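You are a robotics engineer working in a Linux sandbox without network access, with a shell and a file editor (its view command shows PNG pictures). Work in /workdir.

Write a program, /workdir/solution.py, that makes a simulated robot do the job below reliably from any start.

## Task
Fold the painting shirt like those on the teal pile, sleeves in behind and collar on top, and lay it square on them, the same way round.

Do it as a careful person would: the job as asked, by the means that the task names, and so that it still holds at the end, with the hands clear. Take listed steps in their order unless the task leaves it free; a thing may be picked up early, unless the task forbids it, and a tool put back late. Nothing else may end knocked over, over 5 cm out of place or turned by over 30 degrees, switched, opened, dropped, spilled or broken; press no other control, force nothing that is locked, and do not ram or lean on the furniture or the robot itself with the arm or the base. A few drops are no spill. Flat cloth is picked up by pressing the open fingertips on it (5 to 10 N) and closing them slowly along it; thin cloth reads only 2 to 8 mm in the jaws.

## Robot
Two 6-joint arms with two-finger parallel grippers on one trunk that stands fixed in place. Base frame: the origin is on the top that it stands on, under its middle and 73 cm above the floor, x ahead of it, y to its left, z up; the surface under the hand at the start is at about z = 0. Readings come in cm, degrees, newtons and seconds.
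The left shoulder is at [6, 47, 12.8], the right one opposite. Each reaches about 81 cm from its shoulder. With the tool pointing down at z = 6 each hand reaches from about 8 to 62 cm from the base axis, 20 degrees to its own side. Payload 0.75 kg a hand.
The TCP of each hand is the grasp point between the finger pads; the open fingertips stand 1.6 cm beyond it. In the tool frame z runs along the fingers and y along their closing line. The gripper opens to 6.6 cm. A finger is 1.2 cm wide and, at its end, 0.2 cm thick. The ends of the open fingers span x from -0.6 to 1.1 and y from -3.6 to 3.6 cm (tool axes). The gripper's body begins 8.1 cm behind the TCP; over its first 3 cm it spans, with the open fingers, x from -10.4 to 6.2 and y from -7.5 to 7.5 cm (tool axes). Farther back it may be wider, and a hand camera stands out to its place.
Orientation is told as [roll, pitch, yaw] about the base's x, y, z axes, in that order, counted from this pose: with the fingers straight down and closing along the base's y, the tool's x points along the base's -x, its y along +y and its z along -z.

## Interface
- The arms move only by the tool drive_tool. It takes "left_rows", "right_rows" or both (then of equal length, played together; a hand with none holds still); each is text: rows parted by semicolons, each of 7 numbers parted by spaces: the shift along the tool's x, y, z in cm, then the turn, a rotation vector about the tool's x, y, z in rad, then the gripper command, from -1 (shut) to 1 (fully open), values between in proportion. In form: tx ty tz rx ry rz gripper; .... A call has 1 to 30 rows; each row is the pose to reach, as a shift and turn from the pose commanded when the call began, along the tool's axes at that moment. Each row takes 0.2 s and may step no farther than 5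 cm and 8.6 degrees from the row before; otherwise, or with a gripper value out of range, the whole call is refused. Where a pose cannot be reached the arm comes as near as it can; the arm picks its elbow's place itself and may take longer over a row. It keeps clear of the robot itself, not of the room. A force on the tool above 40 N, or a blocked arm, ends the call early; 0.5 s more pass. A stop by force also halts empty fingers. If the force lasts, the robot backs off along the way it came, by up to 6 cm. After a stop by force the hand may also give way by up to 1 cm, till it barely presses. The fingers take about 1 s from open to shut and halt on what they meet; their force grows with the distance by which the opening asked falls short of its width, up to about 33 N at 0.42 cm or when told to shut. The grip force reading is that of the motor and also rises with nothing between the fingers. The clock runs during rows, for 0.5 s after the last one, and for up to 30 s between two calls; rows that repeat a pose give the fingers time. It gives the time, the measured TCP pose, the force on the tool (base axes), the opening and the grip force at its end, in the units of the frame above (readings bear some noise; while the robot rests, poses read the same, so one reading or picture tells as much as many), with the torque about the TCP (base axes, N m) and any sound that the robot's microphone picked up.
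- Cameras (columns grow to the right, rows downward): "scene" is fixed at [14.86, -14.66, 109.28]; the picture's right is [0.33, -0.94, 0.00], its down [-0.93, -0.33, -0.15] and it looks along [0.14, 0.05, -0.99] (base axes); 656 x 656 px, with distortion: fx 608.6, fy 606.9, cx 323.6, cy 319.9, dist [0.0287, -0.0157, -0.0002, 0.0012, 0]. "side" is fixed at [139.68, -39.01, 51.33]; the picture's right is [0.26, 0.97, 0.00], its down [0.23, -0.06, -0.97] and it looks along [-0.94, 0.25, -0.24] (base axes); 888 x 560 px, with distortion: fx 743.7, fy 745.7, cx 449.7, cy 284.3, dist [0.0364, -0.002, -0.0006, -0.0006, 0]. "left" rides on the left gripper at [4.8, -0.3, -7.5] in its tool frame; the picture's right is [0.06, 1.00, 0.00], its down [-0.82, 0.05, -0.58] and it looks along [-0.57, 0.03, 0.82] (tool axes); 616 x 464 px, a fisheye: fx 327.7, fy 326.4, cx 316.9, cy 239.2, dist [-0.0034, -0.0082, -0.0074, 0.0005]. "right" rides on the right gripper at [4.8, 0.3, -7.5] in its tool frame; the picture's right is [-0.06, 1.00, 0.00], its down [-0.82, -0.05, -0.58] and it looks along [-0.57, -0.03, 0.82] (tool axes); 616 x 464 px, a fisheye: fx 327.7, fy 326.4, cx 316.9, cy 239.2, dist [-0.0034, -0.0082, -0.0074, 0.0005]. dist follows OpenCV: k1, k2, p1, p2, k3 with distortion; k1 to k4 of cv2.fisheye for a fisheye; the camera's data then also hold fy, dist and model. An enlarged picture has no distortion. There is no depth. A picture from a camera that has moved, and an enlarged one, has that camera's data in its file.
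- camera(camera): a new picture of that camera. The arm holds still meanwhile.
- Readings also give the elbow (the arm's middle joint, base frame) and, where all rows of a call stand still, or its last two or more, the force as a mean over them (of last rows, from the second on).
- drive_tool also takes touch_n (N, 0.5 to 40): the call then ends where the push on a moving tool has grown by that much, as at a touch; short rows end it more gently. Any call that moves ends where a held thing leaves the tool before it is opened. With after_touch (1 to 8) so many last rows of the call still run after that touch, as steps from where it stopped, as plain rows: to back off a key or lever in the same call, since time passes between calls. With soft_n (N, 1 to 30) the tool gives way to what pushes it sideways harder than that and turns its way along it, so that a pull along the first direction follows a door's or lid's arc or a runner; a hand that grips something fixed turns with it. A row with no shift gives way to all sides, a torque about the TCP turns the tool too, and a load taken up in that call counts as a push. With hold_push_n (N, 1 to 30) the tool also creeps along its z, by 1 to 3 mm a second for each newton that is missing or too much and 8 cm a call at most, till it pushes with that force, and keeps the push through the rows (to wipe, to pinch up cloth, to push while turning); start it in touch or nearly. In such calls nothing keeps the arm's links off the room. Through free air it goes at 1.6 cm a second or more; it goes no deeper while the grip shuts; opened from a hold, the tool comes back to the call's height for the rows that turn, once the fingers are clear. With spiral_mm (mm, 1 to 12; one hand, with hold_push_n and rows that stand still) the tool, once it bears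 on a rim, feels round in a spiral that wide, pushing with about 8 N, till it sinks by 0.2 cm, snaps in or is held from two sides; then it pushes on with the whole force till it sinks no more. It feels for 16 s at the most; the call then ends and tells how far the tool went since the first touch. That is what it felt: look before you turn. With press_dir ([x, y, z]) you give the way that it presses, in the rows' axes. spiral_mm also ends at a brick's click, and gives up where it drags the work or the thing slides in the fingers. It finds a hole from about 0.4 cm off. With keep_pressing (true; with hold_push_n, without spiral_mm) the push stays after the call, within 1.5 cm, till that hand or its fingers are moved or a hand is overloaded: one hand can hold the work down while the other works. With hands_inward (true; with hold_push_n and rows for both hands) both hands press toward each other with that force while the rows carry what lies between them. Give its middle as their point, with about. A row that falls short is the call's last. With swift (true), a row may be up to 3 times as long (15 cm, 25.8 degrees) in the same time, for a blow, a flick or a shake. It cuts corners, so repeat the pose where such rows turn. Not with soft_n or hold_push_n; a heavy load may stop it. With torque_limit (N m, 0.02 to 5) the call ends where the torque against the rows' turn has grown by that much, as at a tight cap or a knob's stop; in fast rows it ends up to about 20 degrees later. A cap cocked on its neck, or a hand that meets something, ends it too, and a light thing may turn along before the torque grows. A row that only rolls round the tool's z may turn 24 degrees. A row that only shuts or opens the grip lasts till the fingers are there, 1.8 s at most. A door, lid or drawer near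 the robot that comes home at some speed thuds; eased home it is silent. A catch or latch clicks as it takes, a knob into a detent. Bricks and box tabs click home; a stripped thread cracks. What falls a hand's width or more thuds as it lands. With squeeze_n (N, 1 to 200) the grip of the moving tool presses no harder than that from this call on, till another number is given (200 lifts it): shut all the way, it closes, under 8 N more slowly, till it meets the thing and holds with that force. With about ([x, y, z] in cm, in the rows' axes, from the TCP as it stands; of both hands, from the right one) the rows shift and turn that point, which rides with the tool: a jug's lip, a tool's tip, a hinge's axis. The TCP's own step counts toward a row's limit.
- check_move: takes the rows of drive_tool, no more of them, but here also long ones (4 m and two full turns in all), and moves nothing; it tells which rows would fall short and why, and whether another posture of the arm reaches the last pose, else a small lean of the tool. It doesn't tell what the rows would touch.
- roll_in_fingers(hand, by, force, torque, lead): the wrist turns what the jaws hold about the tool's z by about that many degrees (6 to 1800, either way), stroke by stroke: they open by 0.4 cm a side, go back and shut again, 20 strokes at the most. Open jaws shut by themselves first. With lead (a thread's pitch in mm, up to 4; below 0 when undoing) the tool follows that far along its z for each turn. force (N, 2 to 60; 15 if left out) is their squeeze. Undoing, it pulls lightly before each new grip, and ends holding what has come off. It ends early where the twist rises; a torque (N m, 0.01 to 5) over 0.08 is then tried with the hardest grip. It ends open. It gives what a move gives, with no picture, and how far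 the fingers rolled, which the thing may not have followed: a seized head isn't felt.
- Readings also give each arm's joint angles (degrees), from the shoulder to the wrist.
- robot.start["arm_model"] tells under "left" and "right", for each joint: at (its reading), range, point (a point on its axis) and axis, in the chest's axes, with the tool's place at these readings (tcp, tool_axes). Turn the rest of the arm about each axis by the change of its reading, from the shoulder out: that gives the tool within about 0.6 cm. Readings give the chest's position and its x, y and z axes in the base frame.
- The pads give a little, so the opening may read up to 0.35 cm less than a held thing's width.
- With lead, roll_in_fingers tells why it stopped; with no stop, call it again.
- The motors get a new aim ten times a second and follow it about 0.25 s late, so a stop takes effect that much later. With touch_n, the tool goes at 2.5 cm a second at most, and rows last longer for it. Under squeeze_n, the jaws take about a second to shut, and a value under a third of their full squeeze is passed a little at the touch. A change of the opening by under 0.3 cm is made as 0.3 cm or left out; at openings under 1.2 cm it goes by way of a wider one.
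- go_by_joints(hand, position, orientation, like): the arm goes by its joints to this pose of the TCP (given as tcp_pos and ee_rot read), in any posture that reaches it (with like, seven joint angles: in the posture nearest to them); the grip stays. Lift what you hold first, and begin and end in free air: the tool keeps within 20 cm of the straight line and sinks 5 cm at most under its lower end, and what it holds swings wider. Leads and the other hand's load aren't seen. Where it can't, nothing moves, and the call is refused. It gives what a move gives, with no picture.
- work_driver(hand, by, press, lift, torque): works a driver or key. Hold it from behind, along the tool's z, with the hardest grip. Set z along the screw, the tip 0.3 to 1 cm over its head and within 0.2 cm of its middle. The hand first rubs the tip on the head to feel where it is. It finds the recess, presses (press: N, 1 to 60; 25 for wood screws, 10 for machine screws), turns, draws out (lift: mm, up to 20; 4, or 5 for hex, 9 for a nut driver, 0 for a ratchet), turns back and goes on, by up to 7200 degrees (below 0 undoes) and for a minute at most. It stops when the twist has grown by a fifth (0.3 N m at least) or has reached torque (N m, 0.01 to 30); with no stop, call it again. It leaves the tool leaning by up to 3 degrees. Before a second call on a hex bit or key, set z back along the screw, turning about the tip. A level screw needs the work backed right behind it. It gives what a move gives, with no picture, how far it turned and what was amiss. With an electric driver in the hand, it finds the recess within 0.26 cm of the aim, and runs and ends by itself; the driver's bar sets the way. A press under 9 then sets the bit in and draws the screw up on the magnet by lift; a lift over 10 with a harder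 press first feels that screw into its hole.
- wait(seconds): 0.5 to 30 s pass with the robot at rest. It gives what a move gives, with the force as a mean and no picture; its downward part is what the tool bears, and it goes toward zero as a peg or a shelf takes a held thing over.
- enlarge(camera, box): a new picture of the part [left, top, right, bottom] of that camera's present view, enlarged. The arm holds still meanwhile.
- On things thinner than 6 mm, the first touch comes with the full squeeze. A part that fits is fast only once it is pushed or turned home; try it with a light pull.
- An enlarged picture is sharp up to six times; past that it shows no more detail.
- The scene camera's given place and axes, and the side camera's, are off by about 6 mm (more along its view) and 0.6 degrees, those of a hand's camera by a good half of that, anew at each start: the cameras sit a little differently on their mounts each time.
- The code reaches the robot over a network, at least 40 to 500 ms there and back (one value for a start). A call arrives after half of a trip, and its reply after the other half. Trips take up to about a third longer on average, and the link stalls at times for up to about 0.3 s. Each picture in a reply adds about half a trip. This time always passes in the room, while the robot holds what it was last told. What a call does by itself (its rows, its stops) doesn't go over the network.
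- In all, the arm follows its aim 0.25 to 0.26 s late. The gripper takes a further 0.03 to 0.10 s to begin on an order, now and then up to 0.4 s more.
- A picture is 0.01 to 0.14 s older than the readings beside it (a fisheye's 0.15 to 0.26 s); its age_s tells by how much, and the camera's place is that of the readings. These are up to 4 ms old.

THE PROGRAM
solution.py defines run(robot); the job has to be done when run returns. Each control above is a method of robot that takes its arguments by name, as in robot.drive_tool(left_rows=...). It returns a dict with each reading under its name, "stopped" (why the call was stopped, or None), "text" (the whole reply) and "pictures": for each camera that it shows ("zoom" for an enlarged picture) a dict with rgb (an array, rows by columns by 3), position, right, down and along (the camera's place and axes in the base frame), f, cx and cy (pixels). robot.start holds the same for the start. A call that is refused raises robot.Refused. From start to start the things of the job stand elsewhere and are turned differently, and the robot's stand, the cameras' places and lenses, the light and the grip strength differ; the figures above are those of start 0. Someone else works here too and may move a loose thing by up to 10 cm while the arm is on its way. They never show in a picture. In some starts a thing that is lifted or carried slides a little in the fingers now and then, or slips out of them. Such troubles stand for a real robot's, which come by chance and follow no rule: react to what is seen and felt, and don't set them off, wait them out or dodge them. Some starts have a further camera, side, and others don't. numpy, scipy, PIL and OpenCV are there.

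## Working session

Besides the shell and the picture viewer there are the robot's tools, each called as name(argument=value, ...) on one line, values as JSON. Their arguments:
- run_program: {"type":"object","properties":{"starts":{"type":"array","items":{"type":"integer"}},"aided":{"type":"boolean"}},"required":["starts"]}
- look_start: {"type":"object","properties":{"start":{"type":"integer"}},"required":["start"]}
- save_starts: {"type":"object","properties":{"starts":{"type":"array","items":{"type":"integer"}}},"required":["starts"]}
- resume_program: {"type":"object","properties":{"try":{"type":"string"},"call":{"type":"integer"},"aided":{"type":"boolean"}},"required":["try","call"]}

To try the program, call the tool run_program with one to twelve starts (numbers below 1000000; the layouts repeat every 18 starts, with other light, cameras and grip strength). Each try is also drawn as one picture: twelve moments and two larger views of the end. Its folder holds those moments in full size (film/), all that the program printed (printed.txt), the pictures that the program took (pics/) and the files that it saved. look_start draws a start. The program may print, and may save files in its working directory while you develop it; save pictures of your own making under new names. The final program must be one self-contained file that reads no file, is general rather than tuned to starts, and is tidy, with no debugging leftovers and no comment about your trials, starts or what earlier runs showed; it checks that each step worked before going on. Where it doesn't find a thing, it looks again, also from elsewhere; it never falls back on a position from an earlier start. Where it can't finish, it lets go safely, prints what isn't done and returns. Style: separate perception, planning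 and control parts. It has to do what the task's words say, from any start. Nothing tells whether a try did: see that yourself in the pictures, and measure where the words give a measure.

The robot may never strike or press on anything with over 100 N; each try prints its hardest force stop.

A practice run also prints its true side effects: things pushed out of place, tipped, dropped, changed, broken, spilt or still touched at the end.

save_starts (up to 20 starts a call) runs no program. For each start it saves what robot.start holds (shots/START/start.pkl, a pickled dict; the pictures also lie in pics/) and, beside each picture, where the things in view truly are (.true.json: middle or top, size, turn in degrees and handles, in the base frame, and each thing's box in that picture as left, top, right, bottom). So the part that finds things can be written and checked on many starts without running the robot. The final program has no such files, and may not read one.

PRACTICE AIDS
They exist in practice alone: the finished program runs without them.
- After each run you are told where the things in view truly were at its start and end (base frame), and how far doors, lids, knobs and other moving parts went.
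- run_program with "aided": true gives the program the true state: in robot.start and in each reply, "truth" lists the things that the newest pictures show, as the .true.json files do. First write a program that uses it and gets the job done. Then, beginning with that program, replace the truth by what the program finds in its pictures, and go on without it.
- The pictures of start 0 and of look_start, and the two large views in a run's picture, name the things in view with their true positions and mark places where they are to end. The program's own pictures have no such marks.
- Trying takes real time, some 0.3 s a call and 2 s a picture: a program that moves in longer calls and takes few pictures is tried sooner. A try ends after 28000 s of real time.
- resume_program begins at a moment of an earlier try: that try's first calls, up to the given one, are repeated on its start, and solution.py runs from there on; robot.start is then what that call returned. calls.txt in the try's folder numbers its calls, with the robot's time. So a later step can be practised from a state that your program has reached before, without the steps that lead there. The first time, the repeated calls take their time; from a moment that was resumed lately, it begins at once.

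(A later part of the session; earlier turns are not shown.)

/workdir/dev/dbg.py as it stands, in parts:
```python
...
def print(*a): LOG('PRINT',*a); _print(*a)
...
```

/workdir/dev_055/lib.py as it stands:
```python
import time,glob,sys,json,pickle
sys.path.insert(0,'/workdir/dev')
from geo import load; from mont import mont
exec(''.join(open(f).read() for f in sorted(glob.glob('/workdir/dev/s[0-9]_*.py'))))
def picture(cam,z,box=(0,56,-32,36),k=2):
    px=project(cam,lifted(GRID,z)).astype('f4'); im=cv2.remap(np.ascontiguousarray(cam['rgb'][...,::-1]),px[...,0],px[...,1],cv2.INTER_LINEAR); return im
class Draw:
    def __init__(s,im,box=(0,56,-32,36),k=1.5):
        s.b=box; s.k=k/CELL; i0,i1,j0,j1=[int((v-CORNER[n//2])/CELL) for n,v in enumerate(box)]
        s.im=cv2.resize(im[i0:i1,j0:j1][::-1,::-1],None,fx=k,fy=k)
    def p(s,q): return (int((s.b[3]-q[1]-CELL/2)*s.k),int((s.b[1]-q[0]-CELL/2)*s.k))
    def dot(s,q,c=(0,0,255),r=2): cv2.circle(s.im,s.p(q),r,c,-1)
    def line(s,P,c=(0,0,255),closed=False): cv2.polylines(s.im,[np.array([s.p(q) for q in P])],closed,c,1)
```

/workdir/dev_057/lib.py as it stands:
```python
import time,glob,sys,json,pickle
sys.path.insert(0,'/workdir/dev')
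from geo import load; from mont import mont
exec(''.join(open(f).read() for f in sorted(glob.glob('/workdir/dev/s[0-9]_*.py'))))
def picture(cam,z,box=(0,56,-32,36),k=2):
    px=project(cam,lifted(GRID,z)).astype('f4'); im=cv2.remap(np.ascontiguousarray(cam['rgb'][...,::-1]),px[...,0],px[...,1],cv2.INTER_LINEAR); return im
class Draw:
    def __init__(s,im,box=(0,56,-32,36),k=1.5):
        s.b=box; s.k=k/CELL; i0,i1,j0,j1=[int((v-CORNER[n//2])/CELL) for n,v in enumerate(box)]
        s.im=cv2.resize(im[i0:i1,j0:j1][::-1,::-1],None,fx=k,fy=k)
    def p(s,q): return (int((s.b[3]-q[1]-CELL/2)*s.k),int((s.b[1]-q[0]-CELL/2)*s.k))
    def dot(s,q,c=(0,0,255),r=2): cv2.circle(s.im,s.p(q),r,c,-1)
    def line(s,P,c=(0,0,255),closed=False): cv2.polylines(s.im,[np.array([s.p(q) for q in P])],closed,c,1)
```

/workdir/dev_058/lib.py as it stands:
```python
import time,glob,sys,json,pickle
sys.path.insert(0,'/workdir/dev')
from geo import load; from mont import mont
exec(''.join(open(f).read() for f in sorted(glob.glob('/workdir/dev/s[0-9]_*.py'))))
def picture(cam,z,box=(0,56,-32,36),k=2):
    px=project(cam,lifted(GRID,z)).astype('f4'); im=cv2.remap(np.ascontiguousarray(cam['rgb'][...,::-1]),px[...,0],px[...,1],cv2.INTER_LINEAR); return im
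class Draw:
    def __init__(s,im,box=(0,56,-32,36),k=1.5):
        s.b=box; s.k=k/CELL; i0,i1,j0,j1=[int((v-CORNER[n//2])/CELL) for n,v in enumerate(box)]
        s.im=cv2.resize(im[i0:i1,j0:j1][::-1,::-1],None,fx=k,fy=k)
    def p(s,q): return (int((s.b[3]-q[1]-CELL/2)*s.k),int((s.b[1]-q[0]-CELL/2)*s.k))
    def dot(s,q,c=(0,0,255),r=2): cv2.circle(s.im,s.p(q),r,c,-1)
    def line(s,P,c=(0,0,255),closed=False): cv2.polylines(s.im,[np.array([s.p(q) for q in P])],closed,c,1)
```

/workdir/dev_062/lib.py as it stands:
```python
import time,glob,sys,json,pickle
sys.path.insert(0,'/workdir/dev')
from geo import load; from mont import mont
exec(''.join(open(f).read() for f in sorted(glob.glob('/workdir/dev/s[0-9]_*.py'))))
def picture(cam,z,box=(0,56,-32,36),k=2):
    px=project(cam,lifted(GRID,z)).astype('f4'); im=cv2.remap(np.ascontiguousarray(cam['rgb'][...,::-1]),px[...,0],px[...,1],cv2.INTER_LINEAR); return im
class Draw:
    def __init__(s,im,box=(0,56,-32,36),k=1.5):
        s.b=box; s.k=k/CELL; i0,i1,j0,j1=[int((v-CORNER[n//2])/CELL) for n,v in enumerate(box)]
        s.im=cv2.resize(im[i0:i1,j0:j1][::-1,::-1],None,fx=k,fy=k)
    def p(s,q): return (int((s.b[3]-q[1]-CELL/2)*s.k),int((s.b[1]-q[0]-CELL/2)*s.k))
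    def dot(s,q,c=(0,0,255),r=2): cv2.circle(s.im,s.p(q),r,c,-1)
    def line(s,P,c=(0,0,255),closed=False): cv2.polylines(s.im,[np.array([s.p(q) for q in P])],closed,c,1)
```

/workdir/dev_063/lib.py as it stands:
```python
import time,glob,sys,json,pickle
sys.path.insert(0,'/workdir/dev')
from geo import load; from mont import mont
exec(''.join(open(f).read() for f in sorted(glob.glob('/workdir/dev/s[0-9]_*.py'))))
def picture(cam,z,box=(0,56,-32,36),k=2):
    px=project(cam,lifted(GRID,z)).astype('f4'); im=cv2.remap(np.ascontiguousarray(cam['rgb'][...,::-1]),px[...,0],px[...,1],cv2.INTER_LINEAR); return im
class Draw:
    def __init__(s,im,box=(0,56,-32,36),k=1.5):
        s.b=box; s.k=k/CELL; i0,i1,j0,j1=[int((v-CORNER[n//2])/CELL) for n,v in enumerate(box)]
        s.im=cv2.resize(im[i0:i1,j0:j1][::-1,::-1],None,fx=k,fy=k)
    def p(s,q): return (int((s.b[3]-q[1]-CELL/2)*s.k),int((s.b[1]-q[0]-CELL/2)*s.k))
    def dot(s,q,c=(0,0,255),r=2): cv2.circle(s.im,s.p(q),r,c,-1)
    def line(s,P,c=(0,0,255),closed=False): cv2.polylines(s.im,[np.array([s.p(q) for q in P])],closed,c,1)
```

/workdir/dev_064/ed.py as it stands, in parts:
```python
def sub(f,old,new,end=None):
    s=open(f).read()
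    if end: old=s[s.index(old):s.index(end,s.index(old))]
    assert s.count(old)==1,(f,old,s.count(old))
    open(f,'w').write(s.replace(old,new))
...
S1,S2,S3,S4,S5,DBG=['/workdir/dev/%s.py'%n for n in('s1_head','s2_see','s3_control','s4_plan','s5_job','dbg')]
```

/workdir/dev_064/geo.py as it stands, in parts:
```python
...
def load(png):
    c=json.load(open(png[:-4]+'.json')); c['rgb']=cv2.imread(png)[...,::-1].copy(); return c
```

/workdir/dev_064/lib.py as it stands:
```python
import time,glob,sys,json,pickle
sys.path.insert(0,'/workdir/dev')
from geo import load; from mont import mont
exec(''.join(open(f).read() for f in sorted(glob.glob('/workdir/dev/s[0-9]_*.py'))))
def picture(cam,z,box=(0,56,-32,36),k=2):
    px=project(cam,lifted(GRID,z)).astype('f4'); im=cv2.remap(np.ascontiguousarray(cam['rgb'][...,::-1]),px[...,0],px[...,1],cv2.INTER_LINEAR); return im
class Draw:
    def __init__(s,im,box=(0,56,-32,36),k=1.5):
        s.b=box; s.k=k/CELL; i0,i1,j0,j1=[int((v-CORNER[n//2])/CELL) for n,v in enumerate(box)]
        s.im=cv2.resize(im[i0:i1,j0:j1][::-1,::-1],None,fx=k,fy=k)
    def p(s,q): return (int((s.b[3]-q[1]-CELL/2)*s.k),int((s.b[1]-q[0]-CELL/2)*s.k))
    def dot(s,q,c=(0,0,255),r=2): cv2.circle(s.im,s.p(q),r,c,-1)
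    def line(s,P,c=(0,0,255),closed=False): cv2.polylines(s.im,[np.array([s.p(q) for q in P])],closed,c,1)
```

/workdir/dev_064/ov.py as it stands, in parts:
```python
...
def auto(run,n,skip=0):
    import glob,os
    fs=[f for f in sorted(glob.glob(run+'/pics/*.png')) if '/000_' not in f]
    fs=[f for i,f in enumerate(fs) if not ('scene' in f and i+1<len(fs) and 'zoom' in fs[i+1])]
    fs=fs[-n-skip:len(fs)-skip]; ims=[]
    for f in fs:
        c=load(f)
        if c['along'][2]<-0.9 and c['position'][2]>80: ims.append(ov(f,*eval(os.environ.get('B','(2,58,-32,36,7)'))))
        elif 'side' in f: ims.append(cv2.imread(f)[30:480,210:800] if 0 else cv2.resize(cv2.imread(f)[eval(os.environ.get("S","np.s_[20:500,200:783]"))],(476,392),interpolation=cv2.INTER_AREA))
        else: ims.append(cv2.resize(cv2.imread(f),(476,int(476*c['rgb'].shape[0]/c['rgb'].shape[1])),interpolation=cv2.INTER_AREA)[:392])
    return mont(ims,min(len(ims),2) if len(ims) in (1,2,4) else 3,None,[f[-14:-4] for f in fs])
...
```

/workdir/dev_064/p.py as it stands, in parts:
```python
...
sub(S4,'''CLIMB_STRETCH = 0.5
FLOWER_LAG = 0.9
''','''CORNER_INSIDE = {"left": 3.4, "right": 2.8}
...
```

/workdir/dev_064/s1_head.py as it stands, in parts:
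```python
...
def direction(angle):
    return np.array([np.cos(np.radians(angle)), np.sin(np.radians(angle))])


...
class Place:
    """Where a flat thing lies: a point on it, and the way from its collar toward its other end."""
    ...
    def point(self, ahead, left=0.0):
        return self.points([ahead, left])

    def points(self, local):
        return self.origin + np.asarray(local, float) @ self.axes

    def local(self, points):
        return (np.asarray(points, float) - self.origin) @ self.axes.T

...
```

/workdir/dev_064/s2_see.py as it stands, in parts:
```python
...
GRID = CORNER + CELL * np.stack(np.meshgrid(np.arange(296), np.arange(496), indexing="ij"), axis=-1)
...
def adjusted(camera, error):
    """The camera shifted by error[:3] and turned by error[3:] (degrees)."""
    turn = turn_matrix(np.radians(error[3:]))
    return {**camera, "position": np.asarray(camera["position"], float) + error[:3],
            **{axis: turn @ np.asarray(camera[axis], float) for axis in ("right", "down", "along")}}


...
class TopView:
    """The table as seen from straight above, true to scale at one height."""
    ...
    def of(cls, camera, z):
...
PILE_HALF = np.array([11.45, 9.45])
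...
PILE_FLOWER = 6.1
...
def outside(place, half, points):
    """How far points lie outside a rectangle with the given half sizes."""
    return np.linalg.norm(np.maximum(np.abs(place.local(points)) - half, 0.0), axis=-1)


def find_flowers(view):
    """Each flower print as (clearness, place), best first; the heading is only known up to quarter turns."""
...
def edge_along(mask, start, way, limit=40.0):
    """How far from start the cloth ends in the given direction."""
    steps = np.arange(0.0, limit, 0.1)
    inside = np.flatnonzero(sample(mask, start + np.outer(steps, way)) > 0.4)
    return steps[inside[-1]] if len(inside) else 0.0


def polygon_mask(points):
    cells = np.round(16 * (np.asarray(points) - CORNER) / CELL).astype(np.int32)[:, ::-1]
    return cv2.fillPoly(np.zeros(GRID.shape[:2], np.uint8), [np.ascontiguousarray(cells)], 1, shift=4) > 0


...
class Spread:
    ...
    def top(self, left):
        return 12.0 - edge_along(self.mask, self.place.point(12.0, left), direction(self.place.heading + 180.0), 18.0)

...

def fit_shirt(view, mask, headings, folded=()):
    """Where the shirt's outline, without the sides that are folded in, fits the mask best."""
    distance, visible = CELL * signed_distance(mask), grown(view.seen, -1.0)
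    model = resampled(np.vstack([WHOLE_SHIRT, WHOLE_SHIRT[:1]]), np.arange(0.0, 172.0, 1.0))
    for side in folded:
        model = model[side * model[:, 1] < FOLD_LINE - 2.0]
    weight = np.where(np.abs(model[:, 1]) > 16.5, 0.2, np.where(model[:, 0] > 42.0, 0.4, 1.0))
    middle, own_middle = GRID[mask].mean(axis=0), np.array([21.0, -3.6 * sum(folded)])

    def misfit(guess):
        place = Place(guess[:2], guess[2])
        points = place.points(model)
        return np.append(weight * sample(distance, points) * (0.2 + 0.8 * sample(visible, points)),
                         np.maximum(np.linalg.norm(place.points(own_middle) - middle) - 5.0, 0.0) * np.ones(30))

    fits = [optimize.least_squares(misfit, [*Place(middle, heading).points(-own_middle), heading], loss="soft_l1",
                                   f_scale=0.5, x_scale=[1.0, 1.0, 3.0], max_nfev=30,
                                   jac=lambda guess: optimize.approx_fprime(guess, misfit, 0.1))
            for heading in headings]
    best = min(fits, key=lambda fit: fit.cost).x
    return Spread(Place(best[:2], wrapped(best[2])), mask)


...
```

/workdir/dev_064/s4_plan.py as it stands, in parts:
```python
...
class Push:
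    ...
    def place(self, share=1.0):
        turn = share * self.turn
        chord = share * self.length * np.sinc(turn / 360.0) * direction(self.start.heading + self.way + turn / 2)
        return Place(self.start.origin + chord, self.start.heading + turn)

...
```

```bash
cd /workdir; ls runs/064_start78/pics | grep png | tr '\n' ' ' | cut -c1-600; echo; sed -n '128,136p' runs/064_start78/calls.txt | cut -c1-150; cat dev/geo.py | head -20; cat dev/t24.py | head -30; cat dev/ed.py
```

```text
000_left.png 000_right.png 000_scene.png 000_side.png 003_scene.png 004_scene.png 005_scene.png 008_left.png 020_scene.png 023_right.png 029_left.png 030_right.png 050_scene.png 053_right.png 058_right.png 064_left.png 065_right.png 085_scene.png 088_right.png 094_left.png 095_right.png 112_scene.png 115_right.png 117_scene.png 120_right.png 132_scene.png 135_right.png 139_right.png 145_left.png 146_right.png 156_scene.png 164_scene.png 167_right.png 171_right.png 174_scene.png 177_right.png 181_right.png 184_scene.png 187_right.png 191_right.png 194_scene.png 197_right.png 201_right.png 205_l

128 219.6 s drive_tool
129 220.4 s drive_tool
130 220.5 s camera
131 224.2 s drive_tool
132 225.1 s drive_tool
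133 236.2 s drive_tool
134 238.0 s drive_tool
135 240.2 s go_by_joints
136 242.9 s go_by_joints
import numpy as np, cv2, pickle, json
def project(c,P):
    P=np.asarray(P,float)-np.asarray(c['position'])
    x=P@np.asarray(c['right']);y=P@np.asarray(c['down']);z=P@np.asarray(c['along'])
    d=c.get('dist'); fy=c.get('fy',c['f'])
    if c.get('model')=='fisheye':
        r=np.hypot(x,y)+1e-9; t=np.arctan2(r,z); t2=t*t
        td=t*(1+t2*(d[0]+t2*(d[1]+t2*(d[2]+t2*d[3]))))
        u,v=x/r*td,y/r*td; ok=t<1.15
    else:
        ok=z>1; z=np.where(ok,z,1); u,v=x/z,y/z
        if d is not None:
            r2=u*u+v*v; ok=ok&(r2<2); k=1+r2*(d[0]+r2*(d[1]+r2*d[4]))
            u,v=u*k+2*d[2]*u*v+d[3]*(r2+2*u*u), v*k+d[2]*(r2+2*v*v)+2*d[3]*u*v
    return np.where(ok,c['f']*u+c['cx'],-1e4),np.where(ok,fy*v+c['cy'],-1e4)
def ortho(c,x0=-20,x1=80,y0=-80,y1=80,s=4,z=0):
    xs=x1-(np.arange(int((x1-x0)*s))+.5)/s; ys=y1-(np.arange(int((y1-y0)*s))+.5)/s
    X,Y=np.meshgrid(xs,ys,indexing='ij')
    u,v=project(c,np.stack([X,Y,np.full_like(X,z)],-1))
    return cv2.remap(np.ascontiguousarray(c['rgb'][...,::-1]),u.astype('f4'),v.astype('f4'),cv2.INTER_LINEAR)
from lib import *
import re
R={}
for d in sorted(glob.glob('/workdir/runs/062_start*')+glob.glob('/workdir/runs/058_start*')):
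    L=open(d+'/log.txt').read()
    if 'FINAL' not in L: continue
    err=np.array(json.loads(re.search(r'calib 1 (\[.*\])',L)[1]))
    m=re.search(r"\nstack (\[.*?\]) true \['(.*?)', '(.*?)'\]",L); hm,ht=np.array(json.loads(m[1])),np.array(json.loads(m[3]))
    m=re.findall(r"\nbox (\[.*?\]) .*\['(.*?)', '(.*?)'\]",L)[-1]; ft=np.array(json.loads(m[2]))
    cam=adjusted(load(sorted(glob.glob(d+'/pics/*_scene.png'))[-1]),err); v=TopView.of(cam,STACK_TOP); mask=v.shirt(None)
    if len(v.cut_off(mask))>12: continue
    s=''
    for top in (6.2,4.5,3,0.5):
        b=fit_box(footprint(mask,cam['position'],top),ft[2]); e=np.r_[b.place.origin-hm[:2]-(ft[:2]-ht[:2]),b.place.heading-ft[2],2*b.half]; s+=' | '+str(e.round(1)); R.setdefault(top,[]).append(e)
    print(d[-11:],cam['position'].round(),s)
for k,v in R.items(): print(k,np.mean(v,0).round(2),np.std(v,0).round(2))
def sub(f,old,new,end=None):
    s=open(f).read()
    if end: old=s[s.index(old):s.index(end,s.index(old))]
    assert s.count(old)==1,(f,old,s.count(old))
    open(f,'w').write(s.replace(old,new))
def tail(f,start,new):
    s=open(f).read(); open(f,'w').write(s[:s.index(start)]+new)
S1,S2,S3,S4,S5,DBG=['/workdir/dev/%s.py'%n for n in('s1_head','s2_see','s3_control','s4_plan','s5_job','dbg')]
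```

```bash
cd /workdir; grep -h "^FINAL\|^laid" runs/064_start*/log.txt | cut -c1-330 | sed 's/REL //' ; grep -H "^askew" runs/064_start{62,63,64,66}/log.txt | cut -c10-60 | paste -sd' ' | cut -c1-1500
```

```text
laid mid[-0.8,-0.6] hem[[-10.3,-4.7],[-10.5,2.1]] cuffs[[-4.6,-2.1],[-0.3,0.4]] neck[-11.2,-1.7] top8.1 CORN[[9.2,-9.1],[8.3,9.3],[-11.5,8.1],[-10.4,-10.3]]
FINAL mid[-0.9,-0.3] hem[[-10.4,-4.0],[-10.4,2.5]] cuffs[[-4.7,-1.8],[-0.3,0.6]] neck[-11.4,-1.0] top8.1 CORN[[9.0,-8.8],[8.4,9.3],[-11.4,8.3],[-10.4,-9.7]] [38.0,39.7,4.5] home [38.1,40.0,5.5]
laid mid[0.6,0.1] hem[[-7.5,-3.0],[-7.7,4.0]] cuffs[[0.2,2.4],[-4.2,1.7]] neck[-11.3,0.3] top7.6 CORN[[10.8,-9.2],[10.2,8.8],[-10.6,9.2],[-9.9,-10.1]]
FINAL mid[0.6,0.5] hem[[-7.5,-2.5],[-7.6,4.4]] cuffs[[0.2,2.7],[-4.1,2.0]] neck[-11.3,0.6] top7.6 CORN[[10.2,9.2],[-10.6,9.5],[-10.0,-9.7],[10.6,-9.1]] [38.0,51.3,-22.7] home [38.5,50.8,-22.7]
laid mid[0.1,-0.5] hem[[-7.3,-7.8],[-7.3,6.1]] cuffs[[-3.3,7.6],[-0.9,-3.2]] neck[-11.8,-1.2] top7.3 CORN[[10.5,-10.7],[9.4,10.1],[-11.6,7.1],[-10.4,-9.7]]
FINAL mid[0.0,0.0] hem[[-7.5,-7.1],[-7.3,6.6]] cuffs[[-3.3,8.0],[-0.9,-2.8]] neck[-11.9,-0.7] top7.3 CORN[[10.2,-10.4],[9.3,10.6],[-11.5,7.7],[-10.6,-9.0]] [32.8,46.2,3.2] home [32.8,45.9,2.2]
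laid mid[-0.0,-0.2] hem[[-9.3,-4.5],[-6.4,8.7]] cuffs[[-1.6,1.1],[-1.1,-4.2]] neck[-11.1,1.7] top8.1 CORN[[9.0,-9.9],[10.3,8.7],[-10.4,9.3],[-10.9,-7.7]]
FINAL mid[-0.3,0.1] hem[[-9.4,-4.3],[-6.5,9.0]] cuffs[[-1.7,1.3],[-1.3,-3.7]] neck[-11.3,2.1] top8.1 CORN[[10.0,9.0],[-10.5,9.6],[-11.1,-7.4],[8.9,-9.6]] [32.9,42.8,-22.6] home [33.3,42.9,-23.6]
laid mid[0.1,-0.3] hem[[-8.8,-3.0],[-7.1,5.1]] cuffs[[-4.7,5.2],[-2.7,-6.5]] neck[-11.4,-0.3] top8.2 CORN[[9.6,-9.3],[10.4,8.7],[-10.6,8.9],[-9.3,-8.7]]
FINAL mid[0.1,-0.2] hem[[-8.8,-2.9],[-7.0,5.2]] cuffs[[-4.6,5.3],[-2.6,-6.4]] neck[-11.3,-0.1] top8.2 CORN[[10.5,8.8],[-10.6,9.0],[-9.2,-8.6],[9.6,-9.3]] [30.7,38.8,-8.0] home [30.0,39.4,-7.0]
laid mid[-0.4,-1.0] hem[[-8.4,-7.0],[-9.2,-1.4]] cuffs[[-4.0,-4.6],[-3.7,0.1]] neck[-11.0,-1.5] top8.2 CORN[[9.8,-9.9],[8.9,8.7],[-10.8,7.4],[-9.3,-11.1]]
FINAL mid[-0.5,-0.7] hem[[-8.8,-6.3],[-9.4,-1.1]] cuffs[[-4.3,-4.4],[-3.7,0.4]] neck[-11.3,-1.1] top8.2 CORN[[9.3,-9.8],[8.9,8.7],[-10.8,7.7],[-9.5,-10.5]] [31.9,38.1,-2.1] home [30.1,39.4,5.9]
laid mid[-0.4,0.1] hem[[-9.3,-0.7],[-9.5,5.8]] cuffs[[-4.8,5.8],[-1.7,0.5]] neck[-10.9,0.9] top7.3 CORN[[8.8,-9.8],[9.8,8.4],[-9.0,11.3],[-10.1,-9.4]]
FINAL mid[-0.4,0.3] hem[[-9.3,-0.6],[-9.5,5.8]] cuffs[[-4.8,5.9],[-1.7,0.6]] neck[-10.9,1.0] top7.5 CORN[[9.7,8.7],[-9.0,11.3],[-9.8,-9.4],[8.9,-9.6]] [32.4,47.0,-1.0] home [30.8,47.5,-7.0]
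laid mid[1.3,-0.8] hem[[-6.2,-5.1],[-6.9,1.1]] cuffs[[-1.9,3.4],[-3.8,-0.7]] neck[-10.2,0.1] top7.2 CORN[[11.8,-9.2],[11.1,8.4],[-8.2,9.3],[-8.8,-10.6]]
FINAL mid[1.3,-0.5] hem[[-6.2,-4.7],[-7.0,1.4]] cuffs[[-1.8,3.5],[-3.7,-0.2]] neck[-10.5,0.5] top7.5 CORN[[11.0,8.8],[-8.1,9.4],[-8.8,-9.8],[11.7,-9.0]] [32.3,41.0,-11.4] home [31.0,41.3,-11.4]
laid mid[-0.2,0.0] hem[[-9.7,-1.8],[-9.8,5.0]] cuffs[[-2.1,1.0],[-1.6,0.5]] neck[-10.8,-0.3] top7.4 CORN[[9.5,-9.3],[9.9,8.8],[-10.2,10.5],[-10.6,-8.3]]
FINAL mid[-0.4,0.3] hem[[-9.9,-1.4],[-10.0,5.2]] cuffs[[-2.3,1.1],[-1.7,0.7]] neck[-11.1,-0.1] top7.6 CORN[[9.7,9.0],[-10.3,10.5],[-10.6,-8.2],[9.4,-9.0]] [32.3,36.6,-7.5] home [30.9,37.5,-1.5]
laid mid[0.1,-0.6] hem[[-6.6,-8.0],[-7.4,6.4]] cuffs[[-2.0,6.8],[-3.5,-0.2]] neck[-11.5,-1.0] top7.5 CORN[[11.1,-9.4],[8.6,9.6],[-10.6,7.7],[-9.0,-10.6]]
FINAL mid[-0.1,-0.2] hem[[-6.9,-7.5],[-7.5,6.8]] cuffs[[-2.0,7.0],[-3.6,0.1]] neck[-11.8,-0.5] top7.5 CORN[[8.7,9.9],[-10.7,8.1],[-9.2,-10.0],[10.6,-9.3]] [30.5,34.5,-12.0] home [28.6,34.2,-9.0]
start62/log.txt:askew left -3.18 room 11.4 start62/log.txt:askew left -4.28 room 19.3 start62/log.txt:askew left -4.28 right 0.00 room 21 start62/log.txt:askew left -4.28 right -0.85 room 1 start62/log.txt:askew left -5.13 right -0.85 room 8 start63/log.txt:askew left -1.85 room 19.1 start63/log.txt:askew left -2.71 room 21.3 start63/log.txt:askew left -2.71 right -0.85 room 1 start63/log.txt:askew left -2.71 right -0.85 room 1 start63/log.txt:askew left -2.71 right -0.85 room 6 start64/log.txt:askew left 5.66 room 19.9 start64/log.txt:askew left 5.76 room 21.6 start64/log.txt:askew left 4.75 room 20.4 start64/log.txt:askew left 4.75 right 0.85 room 21. start64/log.txt:askew left 4.75 right 0.85 room 8.7 start64/log.txt:askew left 5.60 right 0.85 room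 3.8 start66/log.txt:askew left 4.44 room 5.8 start66/log.txt:askew left 8.00 room 21.8 start66/log.txt:askew left 8.00 right -5.10 room 14 start66/log.txt:askew left 0.35 right -5.10 room 8. start66/log.txt:askew left 1.20 right -5.10 room 3.
```

```bash
cd /workdir; python3 - <<'E'
import json,glob
f=sorted(glob.glob('shots/0/pics/*scene*.true.json'))[0]
for t in json.load(open(f)) if isinstance(json.load(open(f)),list) else json.load(open(f)).get('things',json.load(open(f))): print(t)
E
ls runs/064_start62 | grep -v "^[vw][0-9]"; cat runs/064_start62/printed.txt | tail -20; B=18,58,18,66 S=1.0 C=5 ONLY=62,63,64,66,67,70,73,74,76,77 python3 dev/b.py 064 return_pile -1;  cp dev/m1.png dev/m2.png; B=20,56,-16,22 S=1.1 C=5 python3 dev/b.py 064 laid 0
```

```text
{'name': 'teal painting shirt', 'centre': [31.2, 23.9, 3.2], 'corners': [[41.8, 21.7, 0.2], [22.1, 32.0, 0.4], [20.2, 26.7, 0.4], [38.4, 13.4, 0.8]], 'top_z': 11.1, 'own_corners': [[23.6, 21.7, 0.1], [30.5, 24.1, 0.1], [38.2, 15.3, 0.1], [24.2, 30.2, 0.1]], 'lies_open': 0.2, 'neck': [39.9, 23.5, 0.5], 'box': [86, 203, 215, 309]}
{'name': 'folded teal shirt', 'centre': [34.0, 47.7, 3.1], 'size': [18.9, 22.9, 2.1], 'yaw': 104.0, 'tilt': 0, 'foot_top_z': [2.1, 4.2], 'box': [-17, 133, 79, 257]}
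{'name': 'folded teal shirt', 'centre': [33.0, 46.5, 1.0], 'size': [18.9, 22.9, 2.1], 'yaw': 101.0, 'tilt': 0, 'foot_top_z': [-0.2, 2.2], 'box': [-10, 150, 89, 263]}
calls.txt
film
film.png
log.txt
pics
printed.txt
solution.py
```

View /workdir/dev/m1.png

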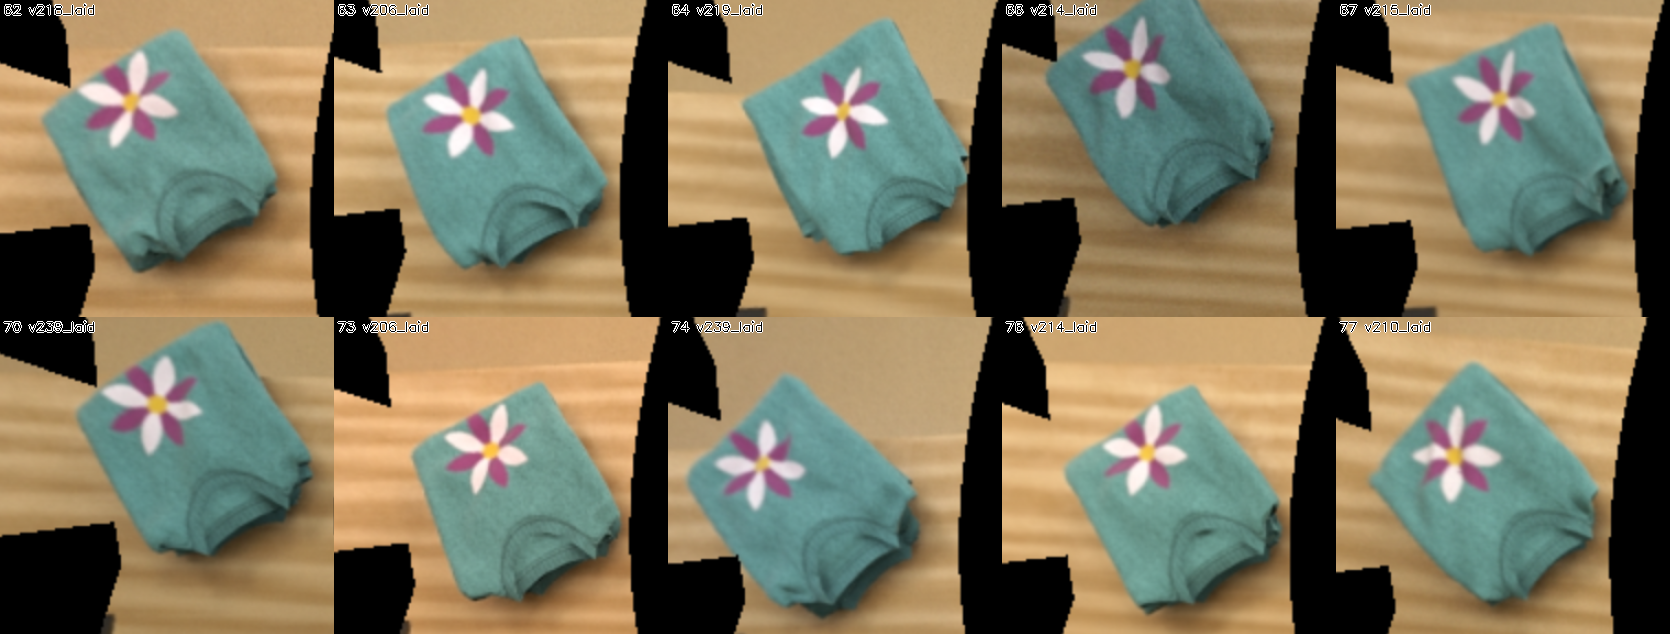

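```bash
cd /workdir/dev; cat > t29.py <<'E'
from lib import *
import re
R=[]
for d in sorted(glob.glob('/workdir/runs/064_start*')+glob.glob('/workdir/runs/063_start*')):
    L=open(d+'/log.txt').read().splitlines()
    idx=[i for i,l in enumerate(L) if l.startswith('== lay_on_pile')]
    if not idx: continue
    S=L[idx[-1]:]
    try:
        look=next(l for l in S if l.startswith('look')); pk=next(l for l in S if l.startswith('PACKET')); fin=next(l for l in S if l.startswith('FINAL'))
    except StopIteration: continue
    p=json.loads(pk.split()[1]); size=json.loads(pk.split()[2]); fl=json.loads(pk.split()[4]); P=Place(np.array(p[:2]),p[2])
    g=lambda k,s: np.array(json.loads(re.search(k+r'(\[\S+\])',s)[1]))
    neck=P.local(g('neck',look)[:2]); mid=P.local(g('mid',look)[:2])
    fm,fn=g('mid',fin),g('neck',fin)
    c=g('CORN',fin) if 'CORN' in fin else np.full((4,2),np.nan)
    fold=np.sort(c[:,0])[2:]
    R.append([size[0],neck[0],mid[0],fl[0],fm[0],fn[0],*fold, fm[0]-mid[0]+size[0]/2, fm[0]-mid[0]-size[0]/2])
    print(d[-11:],np.round(R[-1],1))
print('size neck mid flower | final mid neck foldcorners | front rear'); print(np.nanmean(R,0).round(2),np.nanstd(R,0).round(2))
E
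python3 t29.py
```

```text
063_start50 [ 21.6 -10.6   0.8   5.9   0.4 -10.3   nan   nan  10.4 -11.2]
063_start51 [ 22.2 -10.6   1.1   3.9  -0.4 -11.    nan   nan   9.6 -12.6]
063_start52 [ 21.4 -10.5   0.8   4.7  -0.1 -11.1   nan   nan   9.8 -11.6]
063_start53 [ 21.1 -10.7   1.    5.4  -0.8 -11.9   nan   nan   8.8 -12.3]
063_start54 [ 21.9  -9.7   1.2   4.3  -0.2 -10.9   nan   nan   9.5 -12.4]
063_start56 [ 22.  -10.1   1.7   5.1   3.   -8.2   nan   nan  12.3  -9.7]
063_start57 [ 20.6  -9.2   0.3   4.5  -1.3 -12.3   nan   nan   8.7 -11.9]
063_start58 [ 21.6 -10.1   1.3   5.    0.6 -10.1   nan   nan  10.1 -11.5]
063_start60 [ 22.  -10.6   0.8   5.2  -0.4 -11.4   nan   nan   9.8 -12.2]
063_start61 [ 20.5  -9.3   0.2   5.9  -0.4 -10.4   nan   nan   9.6 -10.9]
064_start62 [ 21.2 -10.8   0.2   4.8  -0.9 -11.4   8.4   9.    9.5 -11.7]
064_start63 [ 22.1 -11.1   1.    4.8   0.6 -11.3  10.2  10.6  10.6 -11.5]
064_start64 [ 22.2 -10.7   1.1   3.7   0.  -11.9   9.3  10.2  10.  -12.2]
064_start66 [ 21.5 -10.5   0.9   4.9  -0.3 -11.3   8.9  10.    9.5 -12. ]
064_start67 [ 21.6 -10.9   0.5   4.7   0.1 -11.3   9.6  10.5  10.4 -11.2]
064_start70 [ 21.6 -10.2   0.9   5.1  -0.5 -11.3   8.9   9.3   9.4 -12.2]
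064_start73 [ 21.4 -10.1   0.6   5.1  -0.4 -10.9   8.9   9.7   9.7 -11.7]
064_start74 [ 22.7  -9.9   1.7   5.3   1.3 -10.5  11.   11.7  10.9 -11.8]
064_start76 [ 21.6 -10.1   1.    5.1  -0.4 -11.1   9.4   9.7   9.4 -12.2]
064_start77 [ 22.2 -11.    0.8   4.4  -0.1 -11.8   8.7  10.6  10.2 -12. ]
size neck mid flower | final mid neck foldcorners | front rear
[ 2.165e+01 -1.034e+01  9.000e-01  4.890e+00 -1.000e-02 -1.102e+01
  9.330e+00  1.013e+01  9.920e+00 -1.173e+01] [0.53 0.51 0.41 0.55 0.89 0.85 0.74 0.73 0.77 0.64]
```

```bash
cd /workdir/dev; cat > t30.py <<'E'
from lib import *
import re
ims=[]
for d in sorted(glob.glob('/workdir/runs/064_start*')):
    L=open(d+'/log.txt').read()
    if 'FINAL' not in L: continue
    err=np.array(json.loads(re.search(r'calib 1 (\[.*\])',L)[1]))
    pre=L[:L.rindex('== lay_on_pile')]
    m=re.findall(r"\nstack (\[.*?\]) true \['(.*?)', '(.*?)'\]",pre)[-1]; est,low,top=[np.array(json.loads(x)) for x in m]
    n=int(re.findall(r'== lay_on_pile #(\d+)',L)[-1])
    calls=[l.split() for l in open(d+'/calls.txt')]
    k=sum(1 for c in calls if c[-1]=='camera' and int(c[0])<=n+1)
    pics=[p for p in sorted(glob.glob(d+'/pics/*.png')) if not p.split('/')[-1].startswith('000')]
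    p=[q for q in pics[:k] if 'scene' in q][-1]
    cam=adjusted(load(p),err); v=TopView.of(cam,3.6)
    fl=[f for _,f in find_flowers(TopView.of(cam,4.2)) if np.linalg.norm(f.origin-top[:2])<10][0]
    P=Place(fl.origin-PILE_FLOWER*direction(top[2]),top[2])
    mask=v.cloth&(outside(P,PILE_HALF,GRID)<3)
    fr=[edge_along(mask,P.point(0,a),direction(P.heading)) for a in (-7,0,7)]; re_=[edge_along(mask,P.point(0,a),-direction(P.heading)) for a in (-8,-5,0,5,8)]
    print(d[-7:],cam['position'].round(),'est-true',Place(top[:2],top[2]).local(P.origin).round(1),'low',Place(top[:2],top[2]).local(low[:2]).round(1),'front',np.round(fr,1),'rear',np.round(re_,1))
    D=Draw(picture(cam,3.6),(20,58,-16,24),2); D.line(P.points(PILE_HALF*np.array([[1,1],[1,-1],[-1,-1],[-1,1]])),closed=True); ims.append(D.im)
cv2.imwrite('m1.png',np.vstack([np.hstack(ims[:5]),np.hstack(ims[5:10])]))
E
python3 t30.py
```

```text
start62 [ 18.   4. 109.] est-true [0.6 0.4] low [-0.6  0.7] front [10.7 11.2 10.6] rear [ 9.2 11.  10.3 11.3  9.6]
start63 [ -5.   6. 106.] est-true [-0.   0.3] low [-0.8  0.8] front [10.5 11.  10.5] rear [ 9.6 11.4 10.9 12.  10.6]
start64 [ -6.  15. 147.] est-true [ 0.1 -0.1] low [-0.8  1. ] front [10.5 10.9 10.8] rear [ 9.1 10.9 10.7 11.  10. ]
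start66 [-2. 15. 99.] est-true [0.1 0.4] low [-0.6  1.8] front [10.5 11.  10.7] rear [ 8.9 10.7 10.9 10.8 10.7]
start67 [  8.  -2. 111.] est-true [-0.2  0.2] low [-1.   0.6] front [10.5 11.1 10.5] rear [ 9.5 11.2 10.5 11.4 10. ]
start70 [ -2. -17. 105.] est-true [-0.8  0.3] low [-0.9  0.8] front [10.5 11.2 10.5] rear [ 9.6 11.5 10.8 11.7 10.2]
start73 [  0.  -6. 105.] est-true [ 0.1 -0.4] low [-0.8  0.6] front [10.7 11.2 10.6] rear [ 9.9 11.6 10.9 11.9 10.3]
start74 [ -7. -24. 105.] est-true [-1.1 -1.1] low [-0.9  0.6] front [10.6 11.2 10.8] rear [ 9.6 11.7 11.5 12.2 10.7]
start76 [ -4.   0. 110.] est-true [-0.4 -0.2] low [-0.6  0.5] front [10.6 11.1 10.6] rear [ 9.1 10.9 10.5 11.4 10. ]
start77 [  6.  -4. 106.] est-true [ 0.1 -0.3] low [-0.6  0.5] front [10.7 10.9 10.7] rear [ 9.3 11.3 10.7 11.6 10.2]
```

View /workdir/dev/m1.png

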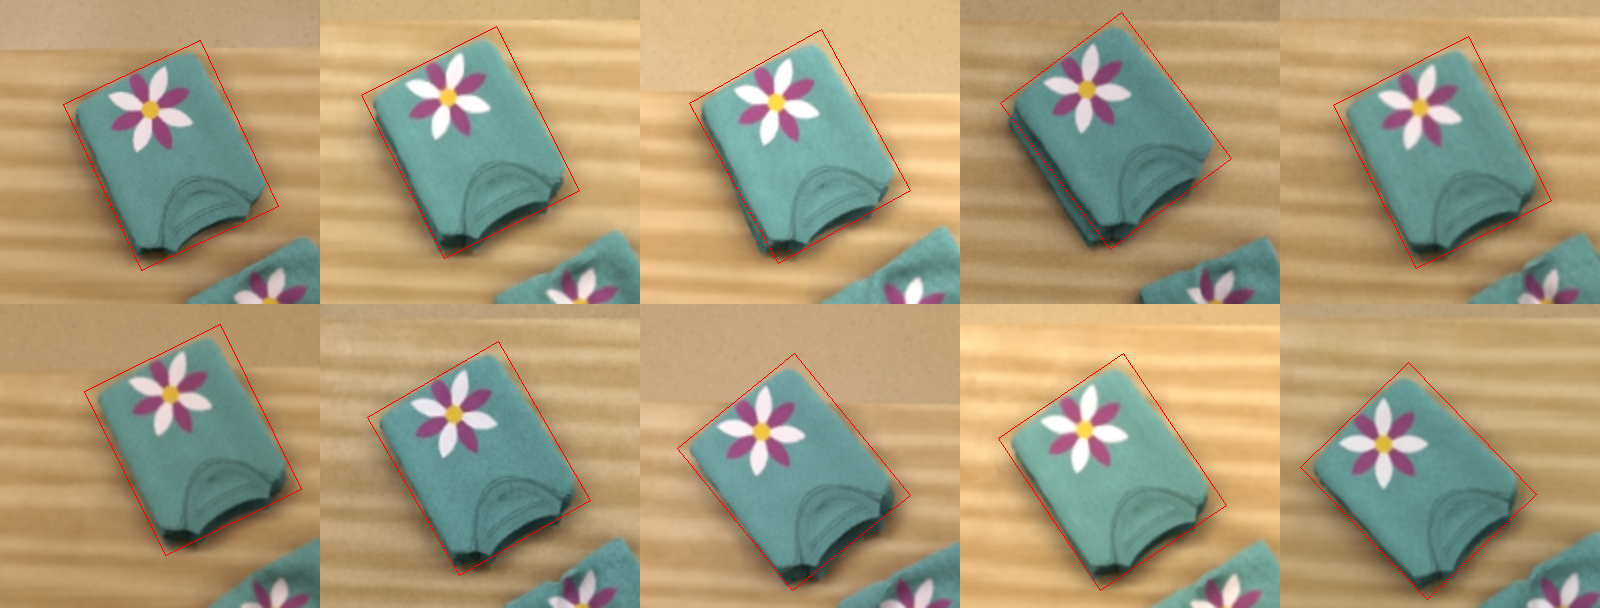

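```bash
cd /workdir/dev; python3 - <<'E'
from ed import *
sub(S4,"FLOWER_LAG = 0.9","FLOWER_LAG = 0.4")
sub(S2,'''def fit_shirt(view, mask, headings, folded=()):
    """Where the shirt's outline, without the sides that are folded in, fits the mask best."""''','''def fit_shirt(view, mask, headings, folded=(), expected=None):
    """Where the shirt's outline, without the sides that are folded in, fits the mask best.

    Its middle is sought near that of the mask or, if much of the shirt is hidden, near the expected place.
    """''')
sub(S2,'''    middle, own_middle = GRID[mask].mean(axis=0), np.array([21.0, -3.6 * sum(folded)])
''','''    own_middle = np.array([21.0, -3.6 * sum(folded)])
    middle, leeway = (GRID[mask].mean(axis=0), 5.0) if expected is None else (expected.points(own_middle), 2.0)
''')
sub(S2,"- middle) - 5.0, 0.0)","- middle) - leeway, 0.0)")
E
cat >> lib.py <<'E'
def pic_at(d,n,name='scene'):
    calls=[l.split() for l in open(d+'/calls.txt')]
    k=sum(1 for c in calls if c[-1]=='camera' and int(c[0])<=n)
    pics=[p for p in sorted(glob.glob(d+'/pics/*.png')) if not p.split('/')[-1].startswith('000')]
    return [q for q in pics[:k] if name in q][-1]
E
cat > t31.py <<'E'
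from lib import *
import re
R=[]
for d in sorted(sum((glob.glob('/workdir/runs/%s_start*'%r) for r in sys.argv[1:]),[])):
    T=open(d+'/log.txt').read(); L=T.splitlines()
    err=np.array(json.loads(re.search(r'calib 1 (\[.*\])',T)[1])); pile=json.loads(re.search(r"\nstack (\[.*?\])",T)[1]); pile=Place(np.array(pile[:2]),pile[2])
    for i,l in enumerate(L):
        m=re.match(r'HELD (\S+) goal (\S+) true mid(\S+) corners(\S+) neck(\S+)',l)
        if not m: continue
        est,goal,mid,cor,neck=[np.array(json.loads(g)) for g in m.groups()]
        n=int(re.search(r'drive #(\d+)',[x for x in L[:i] if 'drive #' in x][-1])[1])+1
        view=TopView.of(adjusted(load(pic_at(d,n)),err),0.5); G=Place(goal[:2],goal[2]); first=goal[2]==0; folded=() if first else (1,)
        mask=view.cloth&polygon_mask(G.points([(-5.0,-30.0),(-5.0,30.0),(50.0,22.0),(50.0,-22.0)]))&(outside(pile,PILE_HALF,GRID)>2.2)
        exp=Place(G.point(1.0,-1.4*(1 if first else -1)),G.heading)
        p=fit_shirt(view,mask,(G.heading,),folded,exp).place; new=np.r_[p.origin,p.heading]
        R.append([first,*(new-est),new[1]-neck[1],est[1]-neck[1],*G.local(p.point(21.0,0))-[21,0]])
        if np.abs(new-est).max()>0.6: print(d[-11:],int(first),est,new.round(1),neck[:2])
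R=np.array(R)
for f in (1,0): print(f,R[R[:,0]==f].mean(0).round(2),R[R[:,0]==f].std(0).round(2))
E
python3 t31.py 058 062 063 064
```

```text
058_start15 1 [ 6.9 -6.4  4. ] [ 6.8 -5.6  2.2] [ 7.7 -6.2]
058_start16 1 [ 6.8 -4.8  1.4] [ 6.7 -4.  -0.2] [ 7.8 -6.1]
058_start21 0 [7.2 1.2 4.2] [7.3 0.5 5.8] [7.9 1.1]
058_start22 1 [ 6.3 -4.9  1.6] [ 6.  -4.3  0.4] [ 7.5 -4.8]
062_start38 1 [ 6.6 -5.8  2.6] [ 6.7 -5.3  1.7] [ 7.9 -6.7]
062_start39 1 [ 6.9 -4.8  0.6] [ 7.  -4.4 -0. ] [ 7.4 -5.5]
062_start40 1 [ 6.8 -6.5  4.4] [ 6.9 -5.6  2.5] [ 7.4 -5.5]
062_start41 1 [ 7.1 -6.4  3.6] [ 7.  -6.1  3. ] [ 8.2 -5.7]
062_start44 0 [6.8 1.6 3.1] [6.8 1.1 4.9] [8.2 1.9]
062_start45 0 [6.6 1.3 3.3] [6.8 0.7 4.7] [7.6 1.8]
062_start46 0 [7.4 2.6 0.7] [7.3 1.4 3.4] [8.5 2.5]
062_start49 1 [ 6.6 -3.4 -1.2] [ 6.6 -3.9 -0.3] [ 7.5 -4.8]
063_start53 0 [6.3 0.3 5.5] [6.3 0.8 4.6] [7.  0.8]
063_start54 0 [ 7.1 -0.5  7.8] [7.  0.3 6. ] [8.2 1.5]
063_start56 1 [ 7.2 -5.8  2.9] [ 7.3 -4.5  0.1] [ 8.6 -6.3]
063_start58 1 [ 7.1 -6.1  2.7] [ 7.1 -5.4  1.7] [ 8.3 -4.8]
064_start63 1 [ 6.5 -5.   0.4] [ 6.5 -4.1 -1.1] [ 7.3 -5.8]
064_start63 0 [6.6 0.1 4.8] [6.6 0.6 3.7] [7.6 0.6]
064_start64 0 [6.8 0.7 4. ] [6.9 0.4 4.7] [8.1 0.5]
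064_start67 0 [3.7 1.1 5.3] [6.6 1.2 5.2] [7.5 1.9]
064_start73 1 [ 7.1 -4.4  0.4] [ 7.2 -4.8  1.2] [ 8.  -4.9]
064_start74 0 [ 7.1 -0.8  6.3] [ 7.  -0.1  4.7] [8.3 1.5]
064_start78 1 [ 7.  -1.1 -6.1] [ 7.2 -4.   0.4] [ 7.4 -5.9]
1 [ 1.    0.    0.06 -0.1   0.46  0.39  1.05 -1.56] [0.   0.07 0.52 1.11 0.8  0.96 0.29 0.45]
0 [ 0.    0.06 -0.01  0.05 -0.49 -0.49  1.11  0.99] [0.   0.41 0.3  0.7  0.55 0.6  0.36 0.32]
```

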